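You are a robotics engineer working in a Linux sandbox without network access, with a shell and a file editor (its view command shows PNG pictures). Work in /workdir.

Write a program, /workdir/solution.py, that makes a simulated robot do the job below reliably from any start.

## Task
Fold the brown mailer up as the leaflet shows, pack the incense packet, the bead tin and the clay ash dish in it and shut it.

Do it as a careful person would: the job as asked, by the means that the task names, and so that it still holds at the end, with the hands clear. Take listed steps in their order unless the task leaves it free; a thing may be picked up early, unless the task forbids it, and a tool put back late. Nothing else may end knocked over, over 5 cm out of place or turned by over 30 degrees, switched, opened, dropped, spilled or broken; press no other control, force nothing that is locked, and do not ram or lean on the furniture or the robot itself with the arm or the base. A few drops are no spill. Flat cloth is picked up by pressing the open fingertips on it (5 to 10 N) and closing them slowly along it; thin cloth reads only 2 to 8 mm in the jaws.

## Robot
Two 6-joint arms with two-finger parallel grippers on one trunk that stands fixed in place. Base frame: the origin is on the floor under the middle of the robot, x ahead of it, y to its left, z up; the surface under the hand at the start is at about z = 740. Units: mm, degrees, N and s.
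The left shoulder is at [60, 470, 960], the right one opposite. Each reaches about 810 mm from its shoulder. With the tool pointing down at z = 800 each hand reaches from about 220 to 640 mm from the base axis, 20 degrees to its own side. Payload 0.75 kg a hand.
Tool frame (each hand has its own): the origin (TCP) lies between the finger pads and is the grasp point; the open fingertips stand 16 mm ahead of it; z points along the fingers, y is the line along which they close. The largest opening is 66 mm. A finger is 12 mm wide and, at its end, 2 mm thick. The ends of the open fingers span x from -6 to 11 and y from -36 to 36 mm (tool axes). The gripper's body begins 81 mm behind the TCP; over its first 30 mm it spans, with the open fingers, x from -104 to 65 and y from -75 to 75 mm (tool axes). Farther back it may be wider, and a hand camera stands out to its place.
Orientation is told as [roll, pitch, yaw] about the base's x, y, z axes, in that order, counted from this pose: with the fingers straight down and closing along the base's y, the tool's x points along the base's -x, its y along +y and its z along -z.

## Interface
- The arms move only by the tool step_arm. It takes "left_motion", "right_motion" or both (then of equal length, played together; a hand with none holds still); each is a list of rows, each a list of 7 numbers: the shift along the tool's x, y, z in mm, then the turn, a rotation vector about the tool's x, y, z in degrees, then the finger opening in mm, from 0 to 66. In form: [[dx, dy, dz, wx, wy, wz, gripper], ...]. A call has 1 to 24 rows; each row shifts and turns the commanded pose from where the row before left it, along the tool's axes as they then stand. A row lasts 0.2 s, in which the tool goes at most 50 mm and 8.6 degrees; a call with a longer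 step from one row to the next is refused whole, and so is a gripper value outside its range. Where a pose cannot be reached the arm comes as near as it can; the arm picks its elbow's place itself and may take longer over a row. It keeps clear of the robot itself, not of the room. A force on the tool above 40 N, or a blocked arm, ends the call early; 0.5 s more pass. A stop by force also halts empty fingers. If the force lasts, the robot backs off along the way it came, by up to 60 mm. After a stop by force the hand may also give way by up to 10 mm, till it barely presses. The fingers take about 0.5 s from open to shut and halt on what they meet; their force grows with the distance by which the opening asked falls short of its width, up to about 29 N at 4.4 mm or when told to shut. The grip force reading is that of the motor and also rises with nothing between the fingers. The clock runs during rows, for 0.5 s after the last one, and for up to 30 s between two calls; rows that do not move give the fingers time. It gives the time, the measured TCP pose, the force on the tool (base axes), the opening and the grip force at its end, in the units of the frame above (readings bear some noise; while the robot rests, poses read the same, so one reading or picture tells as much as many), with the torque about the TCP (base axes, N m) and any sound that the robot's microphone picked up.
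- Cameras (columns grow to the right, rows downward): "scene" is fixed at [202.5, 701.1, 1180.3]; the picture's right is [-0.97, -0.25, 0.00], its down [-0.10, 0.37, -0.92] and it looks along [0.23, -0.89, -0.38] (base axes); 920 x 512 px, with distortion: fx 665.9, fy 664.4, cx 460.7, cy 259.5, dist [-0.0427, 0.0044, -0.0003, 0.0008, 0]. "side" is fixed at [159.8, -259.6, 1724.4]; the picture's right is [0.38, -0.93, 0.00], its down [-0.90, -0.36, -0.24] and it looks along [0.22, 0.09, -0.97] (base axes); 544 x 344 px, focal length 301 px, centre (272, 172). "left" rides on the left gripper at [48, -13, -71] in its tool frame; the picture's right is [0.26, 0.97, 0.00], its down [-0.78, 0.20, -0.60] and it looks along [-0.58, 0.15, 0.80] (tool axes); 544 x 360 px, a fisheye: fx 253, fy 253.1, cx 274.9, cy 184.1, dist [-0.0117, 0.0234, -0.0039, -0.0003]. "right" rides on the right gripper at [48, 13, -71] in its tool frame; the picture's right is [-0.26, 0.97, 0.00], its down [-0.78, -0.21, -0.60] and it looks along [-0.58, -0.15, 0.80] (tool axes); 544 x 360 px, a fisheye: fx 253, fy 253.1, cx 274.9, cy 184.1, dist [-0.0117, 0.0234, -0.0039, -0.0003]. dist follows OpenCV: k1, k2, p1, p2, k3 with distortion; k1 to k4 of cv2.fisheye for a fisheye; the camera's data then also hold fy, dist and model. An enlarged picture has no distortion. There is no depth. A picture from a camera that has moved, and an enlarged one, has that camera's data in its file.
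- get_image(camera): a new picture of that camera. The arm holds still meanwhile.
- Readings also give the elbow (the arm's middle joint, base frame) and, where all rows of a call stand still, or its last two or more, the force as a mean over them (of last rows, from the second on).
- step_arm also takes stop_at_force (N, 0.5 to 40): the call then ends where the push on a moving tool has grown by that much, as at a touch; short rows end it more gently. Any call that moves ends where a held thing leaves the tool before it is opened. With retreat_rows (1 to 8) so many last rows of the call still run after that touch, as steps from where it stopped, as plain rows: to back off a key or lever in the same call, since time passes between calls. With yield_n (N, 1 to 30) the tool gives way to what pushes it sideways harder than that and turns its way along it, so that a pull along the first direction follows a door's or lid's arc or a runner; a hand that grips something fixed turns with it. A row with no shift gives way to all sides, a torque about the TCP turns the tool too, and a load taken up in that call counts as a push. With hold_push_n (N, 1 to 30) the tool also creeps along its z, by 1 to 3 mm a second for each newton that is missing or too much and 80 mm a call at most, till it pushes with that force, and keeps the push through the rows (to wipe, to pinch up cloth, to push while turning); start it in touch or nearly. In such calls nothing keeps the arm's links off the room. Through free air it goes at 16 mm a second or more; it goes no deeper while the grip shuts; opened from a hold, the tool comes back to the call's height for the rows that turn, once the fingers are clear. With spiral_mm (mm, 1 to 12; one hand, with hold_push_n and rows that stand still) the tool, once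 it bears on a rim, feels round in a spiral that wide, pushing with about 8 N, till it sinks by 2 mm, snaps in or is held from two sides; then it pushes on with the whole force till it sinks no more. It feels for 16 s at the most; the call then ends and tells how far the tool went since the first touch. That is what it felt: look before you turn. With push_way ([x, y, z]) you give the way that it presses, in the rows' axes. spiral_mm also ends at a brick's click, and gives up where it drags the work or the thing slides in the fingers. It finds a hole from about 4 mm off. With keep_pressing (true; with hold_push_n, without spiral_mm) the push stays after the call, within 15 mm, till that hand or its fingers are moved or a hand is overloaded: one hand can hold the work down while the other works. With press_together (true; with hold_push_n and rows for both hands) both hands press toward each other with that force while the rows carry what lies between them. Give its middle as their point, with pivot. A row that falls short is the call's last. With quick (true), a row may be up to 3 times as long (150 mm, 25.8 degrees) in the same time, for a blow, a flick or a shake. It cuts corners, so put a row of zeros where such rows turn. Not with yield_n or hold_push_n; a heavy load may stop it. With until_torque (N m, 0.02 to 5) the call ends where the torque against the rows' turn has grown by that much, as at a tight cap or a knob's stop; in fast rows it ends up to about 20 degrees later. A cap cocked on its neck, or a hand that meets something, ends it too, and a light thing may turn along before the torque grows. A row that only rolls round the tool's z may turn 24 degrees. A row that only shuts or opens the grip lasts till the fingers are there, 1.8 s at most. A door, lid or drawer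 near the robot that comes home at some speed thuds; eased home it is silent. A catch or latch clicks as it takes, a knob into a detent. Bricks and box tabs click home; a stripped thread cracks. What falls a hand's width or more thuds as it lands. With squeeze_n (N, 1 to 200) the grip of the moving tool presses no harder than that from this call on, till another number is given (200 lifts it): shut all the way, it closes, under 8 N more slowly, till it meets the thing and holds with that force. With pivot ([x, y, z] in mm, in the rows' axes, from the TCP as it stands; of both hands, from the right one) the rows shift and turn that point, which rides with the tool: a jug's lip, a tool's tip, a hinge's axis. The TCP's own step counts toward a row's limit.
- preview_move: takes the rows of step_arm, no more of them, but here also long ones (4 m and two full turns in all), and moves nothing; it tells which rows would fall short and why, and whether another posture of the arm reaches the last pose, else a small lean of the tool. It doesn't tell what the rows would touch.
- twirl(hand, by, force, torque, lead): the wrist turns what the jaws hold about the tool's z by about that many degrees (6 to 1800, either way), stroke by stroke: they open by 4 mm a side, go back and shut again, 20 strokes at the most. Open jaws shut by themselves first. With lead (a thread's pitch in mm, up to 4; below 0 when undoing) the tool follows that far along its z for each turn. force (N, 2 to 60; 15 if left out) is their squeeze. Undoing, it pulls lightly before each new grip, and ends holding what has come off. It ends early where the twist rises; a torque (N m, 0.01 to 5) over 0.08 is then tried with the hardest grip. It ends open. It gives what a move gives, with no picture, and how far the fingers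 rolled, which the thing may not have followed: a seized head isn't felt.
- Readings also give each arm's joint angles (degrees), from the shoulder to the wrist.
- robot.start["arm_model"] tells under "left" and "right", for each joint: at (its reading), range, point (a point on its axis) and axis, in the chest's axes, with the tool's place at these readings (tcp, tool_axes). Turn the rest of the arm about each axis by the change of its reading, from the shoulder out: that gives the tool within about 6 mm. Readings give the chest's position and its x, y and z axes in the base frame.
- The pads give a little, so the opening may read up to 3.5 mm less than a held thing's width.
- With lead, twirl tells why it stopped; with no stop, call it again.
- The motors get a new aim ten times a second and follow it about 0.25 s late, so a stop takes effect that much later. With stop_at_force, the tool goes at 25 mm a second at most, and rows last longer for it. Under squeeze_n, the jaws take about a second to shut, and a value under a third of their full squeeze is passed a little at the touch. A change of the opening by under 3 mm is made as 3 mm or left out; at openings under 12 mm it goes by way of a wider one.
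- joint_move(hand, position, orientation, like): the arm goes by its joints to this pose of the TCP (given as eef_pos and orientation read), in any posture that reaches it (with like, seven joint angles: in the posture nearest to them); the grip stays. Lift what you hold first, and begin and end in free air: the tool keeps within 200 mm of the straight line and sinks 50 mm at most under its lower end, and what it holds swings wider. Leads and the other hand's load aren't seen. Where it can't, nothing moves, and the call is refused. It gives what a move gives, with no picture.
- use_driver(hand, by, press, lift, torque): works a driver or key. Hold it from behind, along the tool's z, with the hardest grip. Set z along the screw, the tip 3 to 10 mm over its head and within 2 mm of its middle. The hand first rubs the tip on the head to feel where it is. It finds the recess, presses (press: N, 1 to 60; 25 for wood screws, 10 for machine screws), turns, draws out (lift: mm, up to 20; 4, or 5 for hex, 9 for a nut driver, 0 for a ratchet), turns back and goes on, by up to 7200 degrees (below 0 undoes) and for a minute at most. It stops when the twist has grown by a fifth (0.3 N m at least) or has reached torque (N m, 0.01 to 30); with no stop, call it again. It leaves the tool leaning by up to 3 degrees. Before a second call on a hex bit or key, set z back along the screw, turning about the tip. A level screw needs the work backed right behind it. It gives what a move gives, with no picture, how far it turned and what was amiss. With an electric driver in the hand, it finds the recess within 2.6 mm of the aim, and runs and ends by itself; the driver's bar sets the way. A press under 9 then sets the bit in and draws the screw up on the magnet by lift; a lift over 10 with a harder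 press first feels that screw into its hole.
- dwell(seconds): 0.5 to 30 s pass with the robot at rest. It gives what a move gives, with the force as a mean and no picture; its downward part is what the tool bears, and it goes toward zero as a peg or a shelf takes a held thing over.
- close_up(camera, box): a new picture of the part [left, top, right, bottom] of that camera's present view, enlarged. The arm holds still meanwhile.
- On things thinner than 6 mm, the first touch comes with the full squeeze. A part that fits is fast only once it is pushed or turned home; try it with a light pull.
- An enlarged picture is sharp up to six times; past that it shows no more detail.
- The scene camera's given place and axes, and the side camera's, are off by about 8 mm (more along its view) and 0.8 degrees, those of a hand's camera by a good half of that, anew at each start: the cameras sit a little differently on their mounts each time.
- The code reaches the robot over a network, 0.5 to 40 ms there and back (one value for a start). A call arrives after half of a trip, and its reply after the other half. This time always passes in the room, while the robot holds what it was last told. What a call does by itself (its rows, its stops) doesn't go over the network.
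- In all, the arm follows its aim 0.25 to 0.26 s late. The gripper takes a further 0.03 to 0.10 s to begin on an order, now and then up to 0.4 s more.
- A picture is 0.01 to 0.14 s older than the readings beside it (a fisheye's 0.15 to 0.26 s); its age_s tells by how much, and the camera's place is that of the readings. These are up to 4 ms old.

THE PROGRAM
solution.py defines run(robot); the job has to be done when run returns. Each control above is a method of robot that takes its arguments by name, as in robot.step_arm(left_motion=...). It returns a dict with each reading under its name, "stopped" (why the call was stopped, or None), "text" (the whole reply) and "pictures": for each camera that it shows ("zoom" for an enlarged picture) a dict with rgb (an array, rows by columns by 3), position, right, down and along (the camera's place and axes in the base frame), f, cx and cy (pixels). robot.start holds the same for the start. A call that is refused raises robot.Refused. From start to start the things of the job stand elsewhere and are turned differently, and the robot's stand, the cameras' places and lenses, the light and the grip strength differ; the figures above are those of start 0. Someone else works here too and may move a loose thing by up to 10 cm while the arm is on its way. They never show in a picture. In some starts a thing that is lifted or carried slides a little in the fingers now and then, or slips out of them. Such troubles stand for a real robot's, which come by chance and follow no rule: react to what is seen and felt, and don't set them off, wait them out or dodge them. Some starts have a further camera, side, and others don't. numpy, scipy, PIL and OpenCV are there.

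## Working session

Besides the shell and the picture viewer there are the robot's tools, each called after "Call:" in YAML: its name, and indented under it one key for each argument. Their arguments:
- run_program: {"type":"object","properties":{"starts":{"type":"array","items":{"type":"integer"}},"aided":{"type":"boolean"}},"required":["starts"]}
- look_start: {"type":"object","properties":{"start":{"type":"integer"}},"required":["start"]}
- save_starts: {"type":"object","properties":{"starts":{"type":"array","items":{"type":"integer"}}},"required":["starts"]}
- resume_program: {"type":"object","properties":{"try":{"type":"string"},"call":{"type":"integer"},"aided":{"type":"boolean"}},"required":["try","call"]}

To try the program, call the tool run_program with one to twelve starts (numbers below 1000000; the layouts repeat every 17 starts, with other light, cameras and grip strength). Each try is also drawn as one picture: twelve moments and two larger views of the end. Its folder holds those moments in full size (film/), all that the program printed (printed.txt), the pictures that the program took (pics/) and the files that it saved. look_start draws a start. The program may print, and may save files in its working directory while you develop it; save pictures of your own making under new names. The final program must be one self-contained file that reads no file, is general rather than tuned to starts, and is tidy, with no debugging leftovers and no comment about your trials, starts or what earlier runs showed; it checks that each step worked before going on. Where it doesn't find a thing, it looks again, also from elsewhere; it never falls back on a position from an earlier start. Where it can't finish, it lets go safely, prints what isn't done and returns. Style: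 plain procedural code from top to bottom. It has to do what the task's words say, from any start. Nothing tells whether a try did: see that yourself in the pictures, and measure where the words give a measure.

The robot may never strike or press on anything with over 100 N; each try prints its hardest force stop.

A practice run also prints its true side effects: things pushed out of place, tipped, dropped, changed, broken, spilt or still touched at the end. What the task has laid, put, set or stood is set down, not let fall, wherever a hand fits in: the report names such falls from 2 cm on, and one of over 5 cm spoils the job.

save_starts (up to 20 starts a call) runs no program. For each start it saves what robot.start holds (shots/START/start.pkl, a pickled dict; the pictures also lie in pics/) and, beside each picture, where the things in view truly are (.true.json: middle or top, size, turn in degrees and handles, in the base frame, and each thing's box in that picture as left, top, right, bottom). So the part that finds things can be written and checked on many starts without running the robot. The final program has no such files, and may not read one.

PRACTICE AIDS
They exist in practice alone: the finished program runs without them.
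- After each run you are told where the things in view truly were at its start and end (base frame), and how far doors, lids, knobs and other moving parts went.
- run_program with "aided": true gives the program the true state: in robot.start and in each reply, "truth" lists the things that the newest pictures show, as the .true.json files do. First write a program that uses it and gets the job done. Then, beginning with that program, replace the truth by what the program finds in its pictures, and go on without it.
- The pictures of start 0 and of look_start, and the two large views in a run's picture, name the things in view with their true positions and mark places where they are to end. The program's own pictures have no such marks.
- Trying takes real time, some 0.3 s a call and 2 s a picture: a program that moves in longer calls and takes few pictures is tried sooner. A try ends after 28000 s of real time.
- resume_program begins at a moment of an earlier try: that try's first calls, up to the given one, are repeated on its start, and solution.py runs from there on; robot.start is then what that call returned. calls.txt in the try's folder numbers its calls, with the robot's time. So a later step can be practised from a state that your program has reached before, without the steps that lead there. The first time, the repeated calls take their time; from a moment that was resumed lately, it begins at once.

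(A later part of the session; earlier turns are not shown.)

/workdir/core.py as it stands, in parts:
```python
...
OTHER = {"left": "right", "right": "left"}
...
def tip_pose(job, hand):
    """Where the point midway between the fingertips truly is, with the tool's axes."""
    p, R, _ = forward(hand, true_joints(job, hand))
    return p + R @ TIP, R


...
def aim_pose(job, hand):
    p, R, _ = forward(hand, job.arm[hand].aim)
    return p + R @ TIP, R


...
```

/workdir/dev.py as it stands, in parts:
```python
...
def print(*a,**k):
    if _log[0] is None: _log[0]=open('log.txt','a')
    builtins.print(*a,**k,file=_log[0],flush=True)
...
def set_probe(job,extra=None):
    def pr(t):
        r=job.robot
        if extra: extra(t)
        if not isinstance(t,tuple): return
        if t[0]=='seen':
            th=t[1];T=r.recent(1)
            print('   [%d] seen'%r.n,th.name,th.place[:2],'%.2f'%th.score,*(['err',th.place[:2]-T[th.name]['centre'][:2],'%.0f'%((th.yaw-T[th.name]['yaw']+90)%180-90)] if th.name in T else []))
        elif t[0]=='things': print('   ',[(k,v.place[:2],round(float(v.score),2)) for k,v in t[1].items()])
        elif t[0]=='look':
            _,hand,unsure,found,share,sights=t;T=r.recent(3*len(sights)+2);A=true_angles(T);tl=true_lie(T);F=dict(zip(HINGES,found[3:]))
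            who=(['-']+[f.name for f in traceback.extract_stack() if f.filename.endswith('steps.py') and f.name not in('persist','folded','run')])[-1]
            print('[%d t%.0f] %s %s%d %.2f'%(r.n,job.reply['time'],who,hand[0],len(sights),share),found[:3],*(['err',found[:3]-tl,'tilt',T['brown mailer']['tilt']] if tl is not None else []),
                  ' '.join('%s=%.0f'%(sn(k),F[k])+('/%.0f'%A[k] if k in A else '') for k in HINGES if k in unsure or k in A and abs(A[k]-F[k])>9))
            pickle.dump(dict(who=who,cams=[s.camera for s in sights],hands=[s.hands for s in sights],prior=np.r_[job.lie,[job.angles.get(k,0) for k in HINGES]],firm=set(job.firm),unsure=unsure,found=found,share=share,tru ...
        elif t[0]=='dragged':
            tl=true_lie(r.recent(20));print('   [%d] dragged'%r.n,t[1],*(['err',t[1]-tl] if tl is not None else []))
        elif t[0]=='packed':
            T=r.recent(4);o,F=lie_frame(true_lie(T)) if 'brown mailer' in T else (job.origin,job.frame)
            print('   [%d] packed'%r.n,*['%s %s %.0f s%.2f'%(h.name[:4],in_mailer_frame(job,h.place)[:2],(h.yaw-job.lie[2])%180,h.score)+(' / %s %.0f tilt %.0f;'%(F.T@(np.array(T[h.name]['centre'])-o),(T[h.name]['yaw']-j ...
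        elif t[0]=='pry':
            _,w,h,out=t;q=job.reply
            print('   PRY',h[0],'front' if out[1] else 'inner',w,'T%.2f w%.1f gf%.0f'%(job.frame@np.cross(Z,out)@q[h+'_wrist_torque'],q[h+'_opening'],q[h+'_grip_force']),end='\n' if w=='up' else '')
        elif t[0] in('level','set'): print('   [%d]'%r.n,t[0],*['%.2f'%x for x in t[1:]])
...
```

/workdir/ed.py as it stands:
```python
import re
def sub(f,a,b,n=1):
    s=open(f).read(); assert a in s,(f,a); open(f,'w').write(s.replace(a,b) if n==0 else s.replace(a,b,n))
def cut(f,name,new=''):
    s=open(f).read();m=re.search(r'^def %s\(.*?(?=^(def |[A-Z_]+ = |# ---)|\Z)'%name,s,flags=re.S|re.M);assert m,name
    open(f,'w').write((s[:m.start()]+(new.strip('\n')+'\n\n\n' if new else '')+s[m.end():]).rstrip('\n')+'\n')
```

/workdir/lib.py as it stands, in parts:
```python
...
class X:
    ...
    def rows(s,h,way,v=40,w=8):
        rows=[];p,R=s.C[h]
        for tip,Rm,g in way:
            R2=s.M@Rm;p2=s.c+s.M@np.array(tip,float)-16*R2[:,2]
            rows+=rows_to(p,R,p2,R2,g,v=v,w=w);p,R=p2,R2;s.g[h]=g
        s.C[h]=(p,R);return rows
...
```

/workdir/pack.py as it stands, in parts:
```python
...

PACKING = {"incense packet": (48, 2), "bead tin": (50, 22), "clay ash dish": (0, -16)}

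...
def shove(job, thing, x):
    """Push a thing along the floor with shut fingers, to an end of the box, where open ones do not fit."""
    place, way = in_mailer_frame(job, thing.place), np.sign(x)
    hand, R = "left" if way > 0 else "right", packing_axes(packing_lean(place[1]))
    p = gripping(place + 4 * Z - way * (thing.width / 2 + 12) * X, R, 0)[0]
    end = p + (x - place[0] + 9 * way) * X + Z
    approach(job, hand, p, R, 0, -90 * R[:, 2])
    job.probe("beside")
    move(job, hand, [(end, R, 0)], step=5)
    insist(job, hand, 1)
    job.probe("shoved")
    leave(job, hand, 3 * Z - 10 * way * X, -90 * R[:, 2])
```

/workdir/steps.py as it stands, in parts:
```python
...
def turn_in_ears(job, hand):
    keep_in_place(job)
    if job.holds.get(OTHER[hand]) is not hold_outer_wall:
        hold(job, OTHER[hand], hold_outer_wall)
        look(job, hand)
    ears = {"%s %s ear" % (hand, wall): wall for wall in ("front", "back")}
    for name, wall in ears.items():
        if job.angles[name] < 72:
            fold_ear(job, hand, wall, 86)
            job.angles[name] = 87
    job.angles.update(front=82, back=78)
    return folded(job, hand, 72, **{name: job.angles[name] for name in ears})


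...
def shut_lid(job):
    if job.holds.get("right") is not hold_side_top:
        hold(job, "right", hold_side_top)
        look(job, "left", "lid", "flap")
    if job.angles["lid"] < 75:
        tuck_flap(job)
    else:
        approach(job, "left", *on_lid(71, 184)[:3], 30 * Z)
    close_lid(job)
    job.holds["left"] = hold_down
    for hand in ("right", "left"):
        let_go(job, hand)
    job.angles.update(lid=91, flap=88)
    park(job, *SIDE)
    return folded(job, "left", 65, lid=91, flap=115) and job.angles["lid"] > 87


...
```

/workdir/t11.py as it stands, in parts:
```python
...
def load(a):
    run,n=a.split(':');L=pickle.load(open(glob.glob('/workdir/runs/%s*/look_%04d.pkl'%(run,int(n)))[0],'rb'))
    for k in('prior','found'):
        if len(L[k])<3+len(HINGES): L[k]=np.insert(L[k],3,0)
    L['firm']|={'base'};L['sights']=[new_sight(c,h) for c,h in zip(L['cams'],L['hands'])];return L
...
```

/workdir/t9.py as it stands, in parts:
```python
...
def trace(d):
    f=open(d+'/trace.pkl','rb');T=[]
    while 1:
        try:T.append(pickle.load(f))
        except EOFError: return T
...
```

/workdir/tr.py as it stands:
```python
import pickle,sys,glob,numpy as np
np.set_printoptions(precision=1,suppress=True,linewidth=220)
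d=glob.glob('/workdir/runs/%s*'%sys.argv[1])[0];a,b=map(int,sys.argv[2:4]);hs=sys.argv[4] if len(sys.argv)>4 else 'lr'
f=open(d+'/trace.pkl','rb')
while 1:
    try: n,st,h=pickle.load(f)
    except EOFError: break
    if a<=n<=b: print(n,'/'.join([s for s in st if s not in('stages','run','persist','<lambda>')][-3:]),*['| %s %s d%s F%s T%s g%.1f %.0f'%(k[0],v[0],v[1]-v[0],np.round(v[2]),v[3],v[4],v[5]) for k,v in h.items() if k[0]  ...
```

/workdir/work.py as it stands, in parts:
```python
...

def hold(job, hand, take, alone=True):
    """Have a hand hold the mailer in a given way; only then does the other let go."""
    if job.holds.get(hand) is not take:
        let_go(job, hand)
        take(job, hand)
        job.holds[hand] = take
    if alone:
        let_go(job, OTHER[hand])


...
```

```bash
cd /workdir && cat > t15.py <<'E'
import pickle,glob,sys,numpy as np
np.set_printoptions(precision=1,suppress=True,linewidth=220)
for d in sorted(glob.glob('runs/%s_start*'%sys.argv[1])):
    f=open(d+'/trace.pkl','rb');rows=[]
    while 1:
        try: rows.append(pickle.load(f))
        except EOFError: break
    out=[]
    for key in (('hold_side_top','arrive'),('hold_side_top','move'),('pinch',),('unpinch',),('tuck_flap','move'),('close_lid',)):
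        r=[x for x in rows if all(k in x[1] for k in key) and ('turn_in_flap' in x[1] or 'shut_lid' in x[1])]
        if r:
            v=r[-1][2]['right'];out.append('%s F%.0f,%.0f'%(v[1],v[2][0],v[2][2]))
    print(d[14:],*out)
E
python3 t15.py 085; python3 tr.py 085_start1012 527 537 r | cut -c1-150
```

```text
1004 [89.1 -5.5 75.6] F2,0 [88.2 -7.5 72.5] F2,17 [88.5 -7.4 72.5] F3,16 [88.8 -6.7 71.8] F3,14 [89.5 -7.6 71.6] F2,14 [89.5 -7.7 71.6] F1,14
1006 [88.  -4.7 79.3] F2,1 [88.5 -6.  72.5] F2,18 [90.  -5.8 72.4] F1,17 [90.4 -5.2 71.7] F1,13 [92.3 -6.1 71.4] F2,14 [92.2 -6.3 71.3] F2,14
1009 [87.9 -5.8 76.6] F2,2 [89.3 -5.  71.8] F1,16 [90.2 -5.3 71.6] F2,16 [90.9 -4.6 70.8] F1,14 [92.  -5.6 70.4] F1,15 [91.8 -5.9 70.4] F1,14
1010 [87.6 -4.4 78.5] F1,1 [88.1 -4.9 71. ] F3,16 [87.6 -5.1 71. ] F2,16 [87.6 -4.8 70.5] F3,15 [88.2 -5.8 70.7] F1,15 [88.2 -5.8 70.7] F2,16
1011 [87.6 -5.4 77.3] F2,2 [87.9 -5.  72.8] F1,16 [88.  -4.5 72.8] F1,17 [88.5 -3.8 71.9] F1,15 [89.1 -4.9 71.9] F-0,14 [89.  -5.  71.9] F1,15
1012 [88.2 -6.8 77.3] F2,2 [88.4 -2.1 72.7] F2,17 [101.5 -14.5  49.8] F-0,1 [102.9 -15.4  47.6] F0,1 [109.8 -40.4  45.9] F1,0 [88.2 -2.2 72.5] F2,17
1013 [88.1 -5.6 76.9] F1,1 [88.2 -5.7 73.2] F0,17 [89.  -4.1 73. ] F0,16 [91.3 -2.  71.1] F1,15 [92.8 -3.1 70.4] F-1,15 [92.7 -3.3 70.6] F0,14
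1018 [88.7 -4.6 77.3] F2,1 [87.2 -5.4 72.3] F2,16 [86.1 -4.  72.3] F2,16 [85.9 -4.4 72.1] F1,15 [86.8 -4.9 72. ] F1,16 [86.6 -5.1 72.1] F1,15
1019 [88.4 -5.7 76.1] F2,2 [89.9 -4.  71.1] F1,15 [90.7 -5.3 71. ] F2,15 [91.  -4.8 71. ] F1,15 [91.6 -6.2 70.8] F1,14 [91.5 -6.2 70.8] F0,14
5 [88.8 -5.8 77. ] F1,2 [87.6 -6.1 71.9] F2,15 [87.9 -5.9 71.7] F2,15 [87.9 -5.7 71.7] F3,14 [89.8 -5.2 71.2] F2,15 [89.8 -5.1 71.2] F1,14
528 hold_side_top/approach/travel | r [125.3  -6.  113.1] d[ 0.2 -0.3  0.2] F[-1.  1.  2.] T[-0. -0. -0.] g62.1 0
529 hold_side_top/approach/arrive | r [91.8 -6.  80.3] d[-3.2  0.6  0.6] F[ 1. -2.  1.] T[-0.  0.  0.] g62.1 0
530 hold_side_top/approach/arrive | r [88.4 -5.4 78.6] d[-0.2  1.3  0.1] F[ 1. -3.  1.] T[-0.1  0.  -0. ] g62.1 0
531 hold_side_top/approach/arrive | r [87.8 -4.9 78.4] d[-0.9 -0.5 -0. ] F[ 1. -1.  1.] T[-0.   0.1  0. ] g62.1 0
532 hold_side_top/approach/arrive | r [86.9 -5.3 78.4] d[-0.2 -0.1  0.1] F[ 1. -0.  2.] T[-0.1  0.   0. ] g62.1 0
533 hold/hold_side_top/move | r [88.5 -6.  71.5] d[ 3.3 -0.7 -0.7] F[-1.  1. 14.] T[ 0.2  0.1 -0. ] g62.1 0
534 look/view_from/travel | r [88.5 -6.  71.5] d[ 3.5 -0.9 -0.8] F[-2.  2. 16.] T[ 0.2  0.1 -0. ] g62.1 0
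536 look/view_from/travel | r [88.5 -6.  71.5] d[ 3.7 -1.  -0.8] F[-0.  1. 17.] T[ 0.2  0.1 -0. ] g62.1 0
```

```bash
cd /workdir && python3 - <<'E'
from ed import *
sub('work.py','''def hold(job, hand, take, alone=True):
    """Have a hand hold the mailer in a given way; only then does the other let go."""
    if job.holds.get(hand) is not take:''','''def holding(job, hand, take):
    """Whether a hand has taken hold of the mailer in a given way, and has not slid off since."""
    return job.holds.get(hand) is take and np.linalg.norm(aim_pose(job, hand)[0] - tip_pose(job, hand)[0]) < 18


def hold(job, hand, take, alone=True):
    """Have a hand hold the mailer in a given way; only then does the other let go."""
    if not holding(job, hand, take):''')
sub('steps.py','if job.holds.get(OTHER[hand]) is not hold_outer_wall:','if not holding(job, OTHER[hand], hold_outer_wall):')
sub('steps.py','if job.holds.get("right") is not hold_side_top:','if not holding(job, "right", hold_side_top):')
sub('pack.py','"bead tin": (50, 22), "clay ash dish": (0, -16)','"bead tin": (50, 23), "clay ash dish": (0, -14)')
sub('pack.py','+ 9 * way) * X','+ 7 * way) * X')
E
cat > t16.py <<'E'
import pickle,glob,sys,numpy as np,collections
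mx=collections.defaultdict(list)
for d in sorted(glob.glob('runs/%s_start*'%sys.argv[1])):
    f=open(d+'/trace.pkl','rb');rows=[]
    while 1:
        try: rows.append(pickle.load(f))
        except EOFError: break
    m=collections.defaultdict(float)
    for n,st,h in rows:
        if not h: continue
        for k,v in h.items():
            if v[2][2]>7 and 'look' in st:
                key=([s for s in st if s not in('stages','run','persist','folded','look','view_from','travel','park')] or ['?'])[-1]+' '+k
                m[key]=max(m[key],np.linalg.norm(v[1]-v[0]))
    for k,v in m.items(): mx[k].append(round(v))
for k,v in mx.items(): print(k,v)
E
python3 t16.py 085; grep -H "loosen_back_wall\|stand_front_wall\|half_raise" runs/085_start*/log.txt | awk '$5<0.76' | cut -c6-220; cat lk.py; sed -n 1,118p fit.py
```

```text
loosen_back_wall right [2, 3, 4, 3, 2, 3, 2, 3, 2, 1]
stand_front_wall right [2, 4, 4, 3, 2, 3, 2, 3, 2, 1]
half_raise_back_wall right [2, 3, 3, 3, 2, 3, 3, 3, 2, 1]
stand_back_wall right [2, 3, 4, 2, 2, 3, 3, 3, 2, 1]
turn_in_ears right [3, 4, 4, 2, 2, 3, 3, 3, 2, 2]
turn_in_ears left [2, 4, 4, 2, 2, 2, 2, 3, 2, 4]
square_walls right [3, 2, 2, 1, 4, 3, 3, 3, 2, 0]
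stand_outer_wall right [1, 2, 1, 1, 4, 1, 2, 2, 1, 1]
stand_outer_wall left [3, 4, 6, 1, 2, 2, 3, 5, 1, 4]
turn_in_wing left [5, 6, 5, 3, 3, 2, 6, 4, 4, 5]
turn_in_flap right [2, 2, 3, 2, 2, 4, 4, 2, 4, 1]
turn_in_wing right [4, 5, 6, 8, 8, 5, 3, 7, 9]
shut_lid right [5]
085_start1004/log.txt:[183 t341] stand_front_wall l2 0.74 [368.8  34.1 -88.8] err [2.8 1.1 0.2] tilt 0 front=89/89 lfe=3/-18 rfe=0/-18
085_start1004/log.txt:[197 t371] half_raise_back_wall l2 0.75 [369.7  34.6 -88.5] err [3.7 1.6 0.5] tilt 0 back=53/53 lfe=-1/-18 rfe=-1/-18
085_start1006/log.txt:[190 t333] loosen_back_wall l2 0.74 [367.   35.7 -89.7] err [-0.   0.7  0.3] tilt 0 front=25/23 back=36/35
085_start1009/log.txt:[188 t338] loosen_back_wall l2 0.72 [366.5  35.6 -90.3] err [ 7.5  2.6 -0.3] tilt 0 front=22/22 back=37/36
085_start1009/log.txt:[203 t378] stand_front_wall l2 0.75 [366.7  35.4 -90.3] err [ 7.7  2.4 -0.3] tilt 0 front=88/88 lfe=2/-15 rfe=1/-15
085_start1010/log.txt:[204 t352] loosen_back_wall l2 0.72 [370.2  32.  -91.9] err [-0.8 -5.  -0.9] tilt 0 front=19/22 back=35/36
085_start1011/log.txt:[169 t292] loosen_back_wall l2 0.75 [369.1  32.9 -91.8] err [ 4.1 -1.1  0.2] tilt 0 front=45/46 back=25/24
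085_start1011/log.txt:[183 t328] stand_front_wall l2 0.71 [367.7  34.  -91.8] err [2.7 0.  0.2] tilt 0 front=90/89 lfe=-2/-18 rfe=0/-18
085_start1012/log.txt:[162 t304] stand_front_wall l2 0.75 [371.8  34.9 -88.3] err [-3.2 -1.1 -0.3] tilt 0 front=90/88 lfe=3/-14 rfe=-1/-14
085_start1013/log.txt:[190 t336] loosen_back_wall l2 0.72 [368.1  35.5 -91.8] err [7.1 0.5 0.2] tilt 0 front=24/23 back=37/35
085_start1013/log.txt:[205 t374] stand_front_wall l2 0.75 [368.8  35.7 -91.9] err [7.8 0.7 0.1] tilt 0 front=88/88 lfe=3/-14 rfe=1/-14
085_start1019/log.txt:[202 t348] loosen_back_wall l2 0.73 [369.9  33.8 -91.2] err [ 2.9  0.8 -1.2] tilt 0 front=19/22 back=34/36
085_start1019/log.txt:[216 t386] stand_front_wall l2 0.72 [369.6  33.2 -90.8] err [ 2.6 -0.8 -0.8] tilt 0 front=90/90 lfe=1/-21 rfe=1/-21
085_start1019/log.txt:[229 t416] half_raise_back_wall l2 0.73 [369.5  33.7 -90.5] err [ 2.5 -0.3 -0.5] tilt 0 back=52/53 lfe=6/-21 rfe=2/-21
085_start5/log.txt:[203 t349] loosen_back_wall l2 0.70 [367.2  35.  -90.8] err [ 4.2 -3.  -0.8] tilt 0 front=19/22 back=35/35
085_start5/log.txt:[217 t387] stand_front_wall l2 0.67 [366.4  35.1 -90.7] err [ 2.4 -1.9 -0.7] tilt 0 front=88/89 lfe=1/-16 rfe=-0/-16
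085_start5/log.txt:[219 t391] stand_front_wall l3 0.71 [366.6  35.3 -90.6] err [ 2.6 -1.7 -0.6] tilt 0 front=88/89 lfe=-4/-16 rfe=-0/-16
085_start5/log.txt:[232 t422] half_raise_back_wall l2 0.74 [367.1  35.1 -90.4] err [ 4.1 -1.9 -0.4] tilt 0 back=53/52 rfe=-1/-16
import pickle,sys,glob,numpy as np,cv2
from fit import *
def draw(cam,state,hands=None):
    img=cv2.resize(cam['rgb'][:,:,::-1],None,fx=1.5,fy=1.5,interpolation=cv2.INTER_CUBIC)
    if state is not None:
        R,p,P,_=posed(state);v=~hidden(P,cam['position'],R,p)
        for u in project(cam,P[v]): cv2.circle(img,tuple(np.int32(u*1.5+.25)),1,(0,255,0),-1)
    return img
if __name__=='__main__':
    rows=[]
    for a in sys.argv[1:]:
        run,n=a.split(':');raw=n.endswith('r');n=n.rstrip('r');L=pickle.load(open(glob.glob('/workdir/runs/%s*/look_%04d.pkl'%(run,int(n)))[0],'rb'))
        rows.append(np.hstack([draw(c,None if raw else L['found']) for c in L['cams'][:2]]))
    cv2.imwrite('a.png',np.vstack(rows))
from route import *

# ---------------------------------------------------------------- the half-folded mailer in pictures

HINGES = list(PANELS)
FLAT = patch(np.zeros(3), 290, 1.0).reshape(-1, 3)
OWNER = sum((k + 1) * inside(FLAT, panel[3]) for k, panel in enumerate(PANELS.values())).reshape(581, 581)


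def edge_marks():
    """Points along the edges of both faces of each panel: its number, the place, the way along, a crease flag."""
    marks = []
    for number, (name, (parent, point, out, outline)) in enumerate(PANELS.items()):
        children = [k + 1 for k, panel in enumerate(PANELS.values()) if panel[0] == name]
        for a, b in zip(np.array(outline, float), np.roll(outline, -1, 0)):
            count, (dx, dy) = int(round(np.linalg.norm(b - a) / 6)), unit(b - a)
            for share in (np.arange(count) + 0.5) / max(count, 1):
                x, y = a + (b - a) * share
                if parent and abs(np.subtract((x, y), point) @ out) < 0.1:
                    marks += [[number, x + out[0] * off, y + out[1] * off, side * CARD / 2, dx, dy, 0, 1]
                              for side, off in ((1, CARD / 2), (-1, -CARD / 4))]
                elif OWNER[round(x + 2 * dy) + 290, round(y - 2 * dx) + 290] not in children:
                    marks += [[number, x, y, side * CARD / 2, dx, dy, 0, 0] for side in (1, -1)]
    marks += [[0, s * x, t * y, CARD / 2, 0, 1, 0, 0] for s in (1, -1) for t in (1, -1) for x in (85, 88.2)
              for y in (22, 28, 34)]
    marks = np.array(marks)
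    return marks[:, 0].astype(int), marks[:, 1:4], marks[:, 4:7], marks[:, 7] > 0


MARK_PANEL, MARK_PLACE, MARK_WAY, MARK_CREASE = edge_marks()


def posed(state):
    """The panels' axes and places, and the marks with their ways, for a state: the lie, then the hinges' angles."""
    origin, frame = lie_frame(state[:3])
    poses = panel_poses(dict(zip(HINGES, state[3:]))).values()
    R, p = np.array([frame @ R for R, _ in poses]), np.array([origin + frame @ p for _, p in poses])
    return (R, p, np.einsum("nij,nj->ni", R[MARK_PANEL], MARK_PLACE) + p[MARK_PANEL],
            np.einsum("nij,nj->ni", R[MARK_PANEL], MARK_WAY))


def hidden(points, eye, R, p):
    """Which points lie behind a panel, as seen from an eye."""
    near, far = (points - p[:, None]) @ R, (eye - p[:, None]) @ R
    panel, mark = np.nonzero(near[..., 2] * far[..., 2] < 0)
    near, far = near[panel, mark], far[panel, 0]
    hit = near[:, :2] + (far - near)[:, :2] * (near[:, 2] / (near[:, 2] - far[:, 2]))[:, None]
    cell = np.clip(np.rint(hit).astype(int) + 290, 0, 580)
    return np.bincount(mark[OWNER[cell[:, 0], cell[:, 1]] == panel + 1], minlength=len(points)) > 0


def unobstructed(camera, hands):
    """Where a picture shows neither a hand nor a forearm, given each hand's joints and opening."""
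    free = np.ones(camera["rgb"].shape[:2], np.uint8)
    if camera.get("model") == "fisheye":
        rows, columns = np.indices(free.shape)
        free[np.hypot(columns - camera["cx"], rows - camera["cy"]) > 268] = 0
    for hand, (q, grip) in hands.items():
        p, R, (_, elbow, wrist, *_) = forward(hand, q)
        parts = [(part + TIP) @ R.T + p for part in hand_parts(hand, grip)]
        parts.append((np.linspace(elbow, wrist, 8)[:, None] + 40 * np.r_[np.eye(3), -np.eye(3)]).reshape(-1, 3))
        for part in parts:
            part = part[(part - camera["position"]) @ camera["along"] > 15]
            if len(part) > 2:
                pixels = np.clip(project(camera, part), -3000, 3000).astype(np.int32)
                cv2.fillConvexPoly(free, cv2.convexHull(pixels), 0)
    return cv2.erode(free, np.ones((13, 13), np.uint8), borderValue=0).astype(np.float32)


def edge_maps(camera):
    """How strong an edge runs through each pixel, for eight ways of its normal, stacked one under the other."""
    red, green, blue = np.log(camera["rgb"].astype(np.float32) + 8).transpose(2, 0, 1)
    channels = ((green, 1.1, 0.022), (2.5 * green - blue - 1.5 * red, 1.7, 0.011))
    v, u = np.mgrid[-9:10, -9:10]
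    maps = []
    for angle in np.arange(8) * 22.5:
        across, along, square = u * cos(angle) + v * sin(angle), v * cos(angle) - u * sin(angle), 0
        for image, width, scale in channels:
            kernel = across * np.exp(-0.5 * ((across / width) ** 2 + (along / 3.5) ** 2))
            square = square + cv2.filter2D(image, -1, kernel / np.sum(kernel * across) / scale) ** 2
        maps.append(np.sqrt(square))
    return np.array(maps)


def new_sight(camera, hands):
    """A picture made ready for matching."""
    maps = edge_maps(camera)
    strong = np.clip((maps - 0.6 * np.roll(maps, 4, 0)) / [0.6 + cv2.GaussianBlur(m, (0, 0), 7) for m in maps], 0, 1.5)
    wide = [cv2.GaussianBlur(cv2.dilate(m, np.ones((5, 5), np.uint8)), (0, 0), 1.5) for m in strong]
    return SimpleNamespace(camera=camera, free=unobstructed(camera, hands), change=np.zeros(6),
                           strong=np.vstack(strong), wide=np.vstack(wide))


def marks_in(sight, state, pose):
    """The marks that a picture can show: their numbers, pixels, normals, and the top row of their edge maps."""
    (R, p, points, ways), camera = pose, nudged(sight.camera, sight.change)
    at = project(camera, points)
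    index = np.flatnonzero((sample(sight.free, at) > 0.99) & (~MARK_CREASE | (state[3 + MARK_PANEL] > 35)))
    index = index[~hidden(points[index], camera["position"], R, p)]
    along = project(camera, points[index] + ways[index]) - at[index]
    length = np.linalg.norm(along, axis=1)
    across = np.c_[-along[:, 1], along[:, 0]] / length[:, None]
    layer = np.rint(np.degrees(np.arctan2(across[:, 1], across[:, 0])) / 22.5) % 8
    return index, at[index], across, np.c_[0 * layer, layer * len(sight.free)], np.minimum(length, 1)


def agreement(sights, state):
    """For each mark that a picture can show, by how much more than by chance an edge runs through it."""
    pose, values = posed(state), []
    for sight in sights:
        _, at, _, layer, weight = marks_in(sight, state, pose)
        values.append(weight * (sample(sight.wide, at + layer) - 1))
    return np.concatenate(values)


def search_lie(sights, state, reach):
    """The state with the lie that fits the pictures best, within some reach of its own."""
    steps = 4.0 * np.arange(-(reach // 4), reach // 4 + 1)
```

```bash
cd /workdir && python3 lk.py 085_start5:203 085_start5:217 && cat t14.py
```

```text
from t11 import *
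K=['lid','flap']
for a in '079_start1:642 079_start2:635 079_start6:620 079_start8:625 079_start9:583 079_start10:654 079_start3:617 079_start3:626 079_start3:661 079_start4:639 079_start4:650 079_start4:681 079_start4:721'.split():
    L=load(a);print(a,end=' ')
    st=put(L['prior'],lid=91,flap=115,back=90,front=89);st[:3]=L['found'][:3]
    sh,f=match_mailer(L['sights'],st,L['firm']|{'back','front'},['lid','flap'],12);rep(L,sh,f,K)
```

View /workdir/a.png

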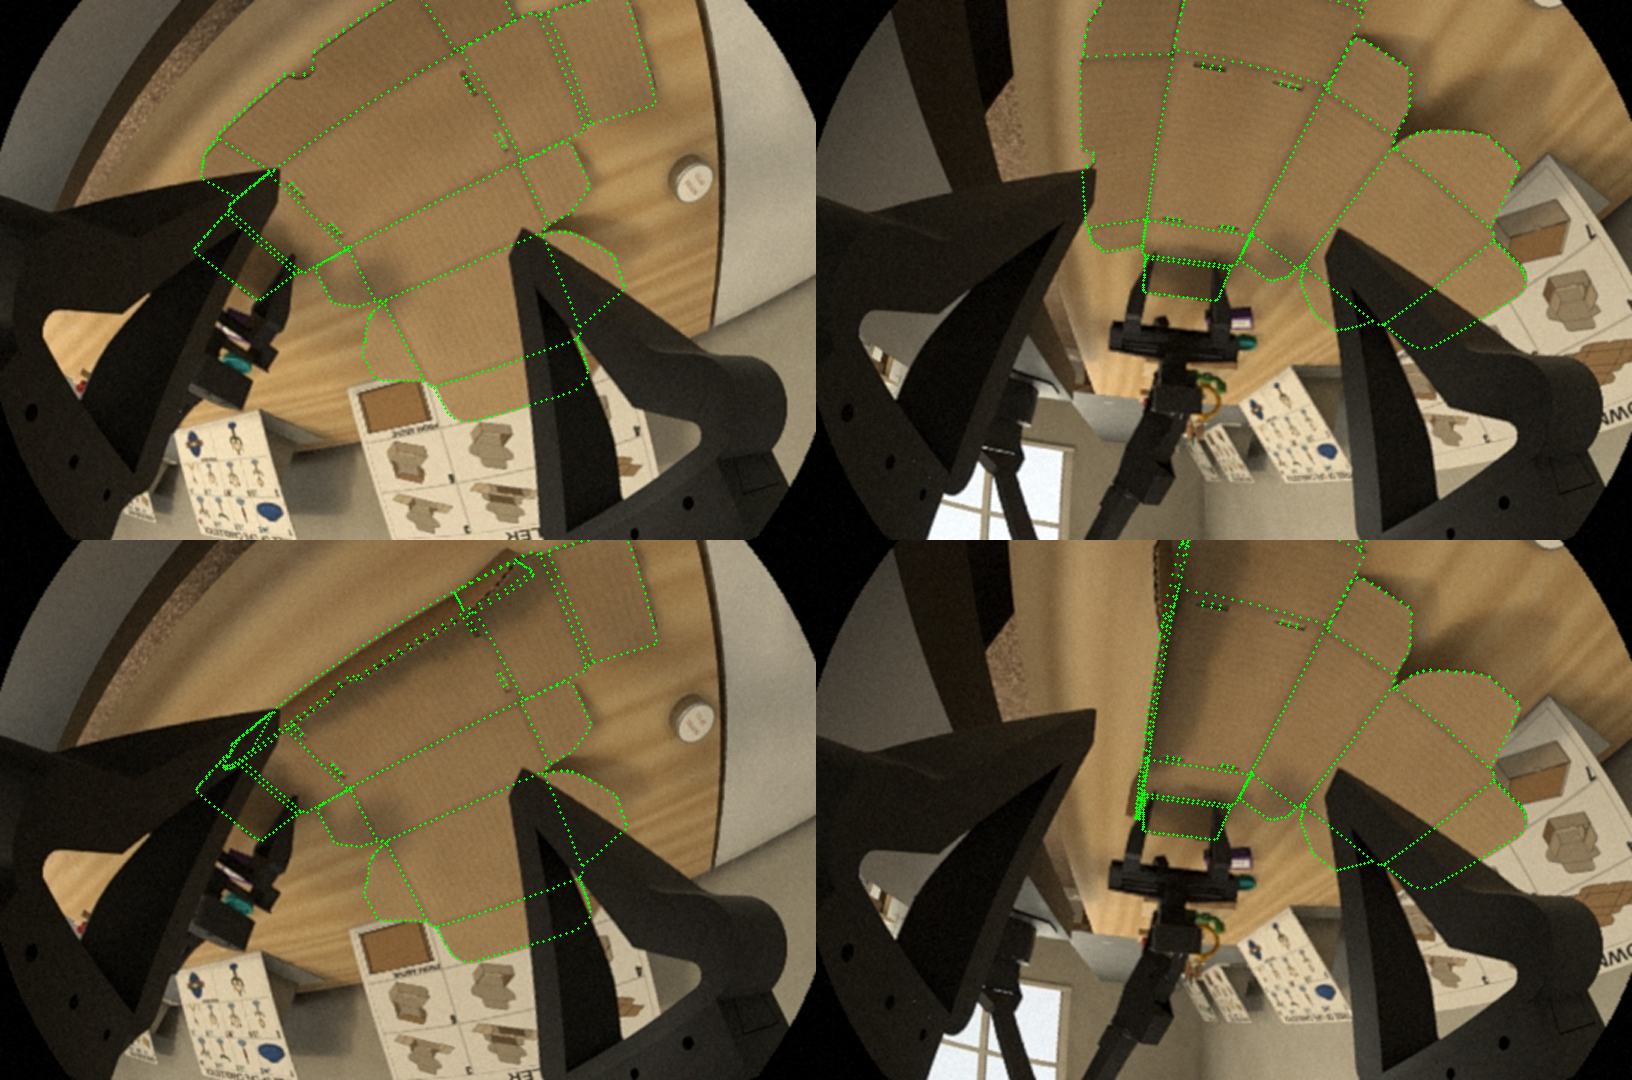

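```bash
cd /workdir; ls; wc -l core.py box.py see.py route.py fit.py work.py pack.py steps.py solution.py; cat build.py
```

```text
__pycache__
a.png
b.png
blank_raw.png
box.py
build.py
calfit.pkl
chk.py
clear.py
core.py
dev.py
e1.py
ed.py
fallback_081.py
final.py
fingcams.pkl
fit.py
lib.py
lint.py
lk.py
m_scene.png
m_side.png
mock.py
mont.py
o1.txt
o2.txt
old
pack.py
pics
plot.py
route.py
runs
see.py
shots
solution.py
start0
steps.py
stiff.py
t1.py
t10.py
t11.py
t12.py
t13.py
t14.py
t15.py
t16.py
t2.py
t3.py
t4.py
t5.py
t5b.py
t6.py
t7.py
t8.py
t9.py
tr.py
v.sh
vis.py
work.py
xp.py
   540 core.py
    44 box.py
   106 see.py
   148 route.py
   205 fit.py
   569 work.py
   249 pack.py
   323 steps.py
  2153 solution.py
  4337 total
import re,sys
parts=[]
for f in 'core box see route fit work pack steps'.split():
    t=open('/workdir/%s.py'%f).read()
    t=re.sub(r'^from (core|box|see|route|fit|work|pack) import \*\n+','',t)
    t=re.sub(r'^ *job\.probe\(.*\)\n','',t,flags=re.M)
    parts.append(t.strip('\n'))
out='\n\n\n'.join(parts)+'\n'
assert 'probe' not in out
open(sys.argv[1] if len(sys.argv)>1 else '/workdir/final.py','w').write(out)
print(len(out.split('\n')),'lines')
```

```bash
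cd /workdir; cat steps.py
```

```text
from pack import *

# ---------------------------------------------------------------- the job, step by step

def persist(job, what, hinges, step, *args):
    """Repeat a step till it reports success; after trouble, back off and look afresh at the hinges it works on."""
    for _ in range(4):
        try:
            if step(job, *args):
                return
            print("Not yet done: " + what)
        except Failed as trouble:
            if job.carrying:
                raise
            print("Not yet done: %s (%s)" % (what, trouble))
            back_off(job)
            look(job, "right" if "right" in args else "left", *hinges)
    raise Failed("could not " + what)


def folded(job, hand, least, **expected):
    """Look whether some hinges, which should now stand at given angles, stand at some least angle."""
    expected = {name.replace("_", " "): angle for name, angle in expected.items()}
    job.angles.update(expected)
    look(job, hand, *expected)
    return all(job.angles[name] >= least for name in expected)


def in_place(job, *slack):
    return np.all(np.abs(job.lie - WORK_LIE) <= slack)


def get_bearings(job):
    """Find the flat blank, and on it calibrate both arms."""
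    pictures = list(job.robot.start["pictures"].values())
    for eye, target in TABLE_VIEWS[1:4]:
        set_lie(job, max(map(search_blank, pictures))[1])
        job.lies.append(job.lie)
        park(job, *SIDE)
        if all(survey(job, hand, range(8)) >= 3 for hand in SIDE):
            calibrate(job)
            return
        pictures = [table_view(job, hand, eye, target) for hand in SIDE]
    raise Failed("could not find the mailer")


def lay_out(job):
    """Clear a place in front of the robot and slide the flat blank there, square to the arms."""
    find_things(job, list(SIZES))
    for attempt in range(5):
        if in_place(job, 5, 7, 2.5):
            make_room(job, work_area(job.lie))
            return
        make_room(job, swept_area(job, WORK_LIE))
        drag(job, WORK_LIE + 0.07 * (WORK_LIE - job.lie))
        job.lies.append(job.lie)
        park(job, *SIDE)
        for hand in SIDE:
            survey(job, hand, range(attempt % 2, 8, 2))
        calibrate(job)
        job.probe(("dragged", job.lie))
    raise Failed("could not slide the mailer into reach")


def keep_in_place(job):
    """Slide the mailer back by its outer walls, if it has crept away."""
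    for _ in range(2):
        if not in_place(job, 8, 14, 5):
            for hand in SIDE:
                hold(job, hand, hold_outer_wall, alone=False)
            slide(job, WORK_LIE)
            look(job, "left")


def recentre(job):
    """Slide the open box back by its sides, if it has crept away."""
    if not in_place(job, 10, 10, 5):
        for hand in SIDE:
            hold(job, hand, hold_side, alone=False)
        slide(job, WORK_LIE)
        look(job, "left")


def loosen_inner_wall(job, hand):
    hold(job, OTHER[hand], hold_outer_wall if hand == "right" else hold_back_wall)
    if pry(job, hand, (165 * SIDE[hand], 0), SIDE[hand] * X, 58.4, 38):
        job.angles[hand + " inner"] = 14
        return True
    return folded(job, hand, 9, **{hand + " inner": 0})


def loosen_front_wall(job):
    hold(job, "right", hold_back_wall)
    if pry(job, "left", (-40, -56), -Y, 61, 50):
        job.angles["front"] = 18
        return True
    return folded(job, "left", 12, front=0)


def loosen_back_wall(job):
    if job.angles.get("back", 0) < 15:
        hold(job, "right", hold_back_wall)
        tip_base(job)
    return folded(job, "left", 15, front=22, back=35)


def stand_front_wall(job):
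    keep_in_place(job)
    hold(job, "right", hold_outer_wall)
    raise_front_wall(job, np.clip(job.angles["front"] - 2, 15, 60))
    return folded(job, "left", 76, front=87)


def half_raise_back_wall(job):
    keep_in_place(job)
    hold(job, "right", hold_outer_wall)
    lift_back_wall(job)
    return folded(job, "left", 45, back=52)


def stand_back_wall(job):
    keep_in_place(job)
    hold(job, "right", hold_outer_wall)
    raise_back_wall(job, min(job.angles["back"] + 6, 70))
    return folded(job, "left", 76, back=87)


def turn_in_ears(job, hand):
    keep_in_place(job)
    if not holding(job, OTHER[hand], hold_outer_wall):
        hold(job, OTHER[hand], hold_outer_wall)
        look(job, hand)
    ears = {"%s %s ear" % (hand, wall): wall for wall in ("front", "back")}
    for name, wall in ears.items():
        if job.angles[name] < 72:
            fold_ear(job, hand, wall, 86)
            job.angles[name] = 87
    job.angles.update(front=82, back=78)
    return folded(job, hand, 72, **{name: job.angles[name] for name in ears})


def square_walls(job):
    """Folding the ears bends their walls outward, and then the ears stand too high for the sides to go over them."""
    if min(job.angles["front"], job.angles["back"]) < 85:
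        hold(job, "right", hold_outer_wall)
        look(job, "left", "front", "back")
        for wall, square in (("front", square_front_wall), ("back", square_back_wall)):
            if job.angles[wall] < 86:
                square(job)
    return folded(job, "left", 85, front=88, back=88)


def stand_outer_wall(job, hand):
    hold(job, OTHER[hand], hold_floor if hand == "left" else hold_side)
    look(job, hand)
    if bent(job, hand) < 55:
        raise_side(job, hand)
        job.angles.update({hand + " top": 12, hand + " inner": 21})
    return folded(job, hand, 30, **{hand + " outer": 48})


def lock_side(job, hand):
    """Raise a side, roll its inner wall over the ears and click it home; the hand goes on holding it."""
    if hand == "left":
        persist(job, "square the walls", ["front", "back"], square_walls)
    if not stand_outer_wall(job, hand):
        return False
    clicks = job.clicks
    roll_side(job, hand)
    job.angles.update({hand + " outer": 52, hand + " top": 32, hand + " inner": 73})
    clamp_side(job, hand)
    job.holds[hand] = hold_side
    seat_side(job, hand, clicks)
    done = {"outer": 90, "top": 83, "inner": 97, "front ear": 90, "back ear": 90}
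    job.angles.update({hand + " " + part: angle for part, angle in done.items()})
    job.firm.update(hand + " " + part for part in done)
    return True


def contents(job, names):
    """Those of the named things that are seen in the box; for one that is missing, the other hand looks too."""
    seen = {}
    for hand in SIDE:
        if len(seen) < len(names):
            park(job, OTHER[hand])
            camera = look(job, hand)
            things = [spot_thing(camera, name, patch(job.origin + CARD * Z, 110, CELL)) for name in names]
            job.probe(("packed", things))
            seen = {thing.name: thing for thing in things if thing.score > 0.3 and in_box(job, thing)} | seen
    return seen


def pack_thing(job, name):
    """Set a thing in the box, where those before it leave most room, and push it to its own end if it has one."""
    names, (end, y) = list(PACKING)[:list(PACKING).index(name) + 1], PACKING[name]
    if name in job.handled:
        job.packed = contents(job, names)
    if name not in job.packed:
        recentre(job)
        if name in job.handled:
            find_things(job, [name])
        job.handled.add(name)
        place = max((np.array([x, y, CARD]) for x in range(-16, 17, 2)),
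                    key=lambda place: clearance(job, name, place, job.packed.values()))
        handle(job, name, packing_lean(y), lambda hand: put_in(job, hand, name, place))
        job.packed = contents(job, names)
    for _ in range(3):
        if name not in job.packed:
            return False
        xs = [in_mailer_frame(job, job.packed[other].place)[0] for other in names if other in job.packed]
        way = np.sign(xs[-1] - np.mean(xs[:-1] or 0))
        if not end or way * xs[-1] > end - 5:
            break
        park(job, *SIDE)
        shove(job, job.packed[name], way * end)
        job.packed = contents(job, names)
    return name in job.packed


def pack_things(job):
    """Pack the three things side by side, clear of where the wings and the flap will come."""
    for name in PACKING:
        persist(job, "pack the " + name, [], pack_thing, name)


def turn_in_wing(job, hand):
    """Fold a wing just square: any less and it meets the side's top, much more and it meets what is packed."""
    park(job, *SIDE)
    hold(job, OTHER[hand], hold_lid)
    look(job, hand)
    fold_wing(job, hand, 151 if job.angles[hand + " wing"] < 70 else 155)
    done = folded(job, hand, 88.5, **{hand + " wing": 92})
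    let_go(job, OTHER[hand])
    return done


def turn_in_flap(job):
    park(job, *SIDE)
    look(job, "right")
    hold(job, "right", hold_side_top)
    look(job, "left")
    fold_flap(job, "left")
    return folded(job, "left", 42, flap=54)


def shut_lid(job):
    if not holding(job, "right", hold_side_top):
        hold(job, "right", hold_side_top)
        look(job, "left", "lid", "flap")
    if job.angles["lid"] < 75:
        tuck_flap(job)
    else:
        approach(job, "left", *on_lid(71, 184)[:3], 30 * Z)
    close_lid(job)
    job.holds["left"] = hold_down
    for hand in ("right", "left"):
        let_go(job, hand)
    job.angles.update(lid=91, flap=88)
    park(job, *SIDE)
    return folded(job, "left", 65, lid=91, flap=115) and job.angles["lid"] > 87


def raise_walls(job):
    for hand in ("right", "left"):
        persist(job, "pry up the %s inner wall" % hand, [hand + " inner"], loosen_inner_wall, hand)
    persist(job, "pry up the front wall", ["front"], loosen_front_wall)
    persist(job, "bring the back wall off the table", ["front", "back"], loosen_back_wall)
    persist(job, "raise the front wall", ["front"], stand_front_wall)
    persist(job, "lift the back wall", ["back"], half_raise_back_wall)
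    persist(job, "raise the back wall", ["back"], stand_back_wall)


def fold_ears(job):
    for hand in SIDE:
        persist(job, "fold the %s ears in" % hand, [hand + " front ear", hand + " back ear"], turn_in_ears, hand)


def roll_sides(job):
    for hand in SIDE:
        persist(job, "roll and lock the %s side" % hand, [hand + " outer", "front", "back"], lock_side, hand)
    job.angles.update(front=89, back=90)
    job.firm.update(("front", "back"))
    slide(job, WORK_LIE - [0, 6, 0])
    park(job, *SIDE)
    look(job, "right")


def fold_wings(job):
    recentre(job)
    for hand in SIDE:
        persist(job, "fold the %s wing" % hand, [hand + " wing"], turn_in_wing, hand)


def shut(job):
    persist(job, "fold the tuck flap", ["flap"], turn_in_flap)
    persist(job, "shut the lid", ["lid", "flap"], shut_lid)
    park(job, *SIDE)


STAGES = [("find the mailer", get_bearings), ("lay it out", lay_out), ("raise its front and back", raise_walls),
          ("fold its ears in", fold_ears), ("roll and lock its sides", roll_sides), ("pack it", pack_things),
          ("fold its wings", fold_wings), ("shut it", shut)]


def give_up(job):
    """Let go safely; what cannot be set down is kept in the fingers rather than dropped."""
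    try:
        if job.lie is not None and not job.carrying:
            back_off(job)
    except (Failed, job.robot.Refused) as trouble:
        print("The hands could not be taken clear: %s." % trouble)


def run(robot):
    job = new_job(robot)
    for number, (_, stage) in enumerate(STAGES):
        try:
            stage(job)
        except (Failed, robot.Refused) as trouble:
            give_up(job)
            print("Stopped: %s. Not done: %s." % (trouble, "; ".join(what for what, _ in STAGES[number:])))
            return
    print("The mailer is folded, packed and shut.")
```

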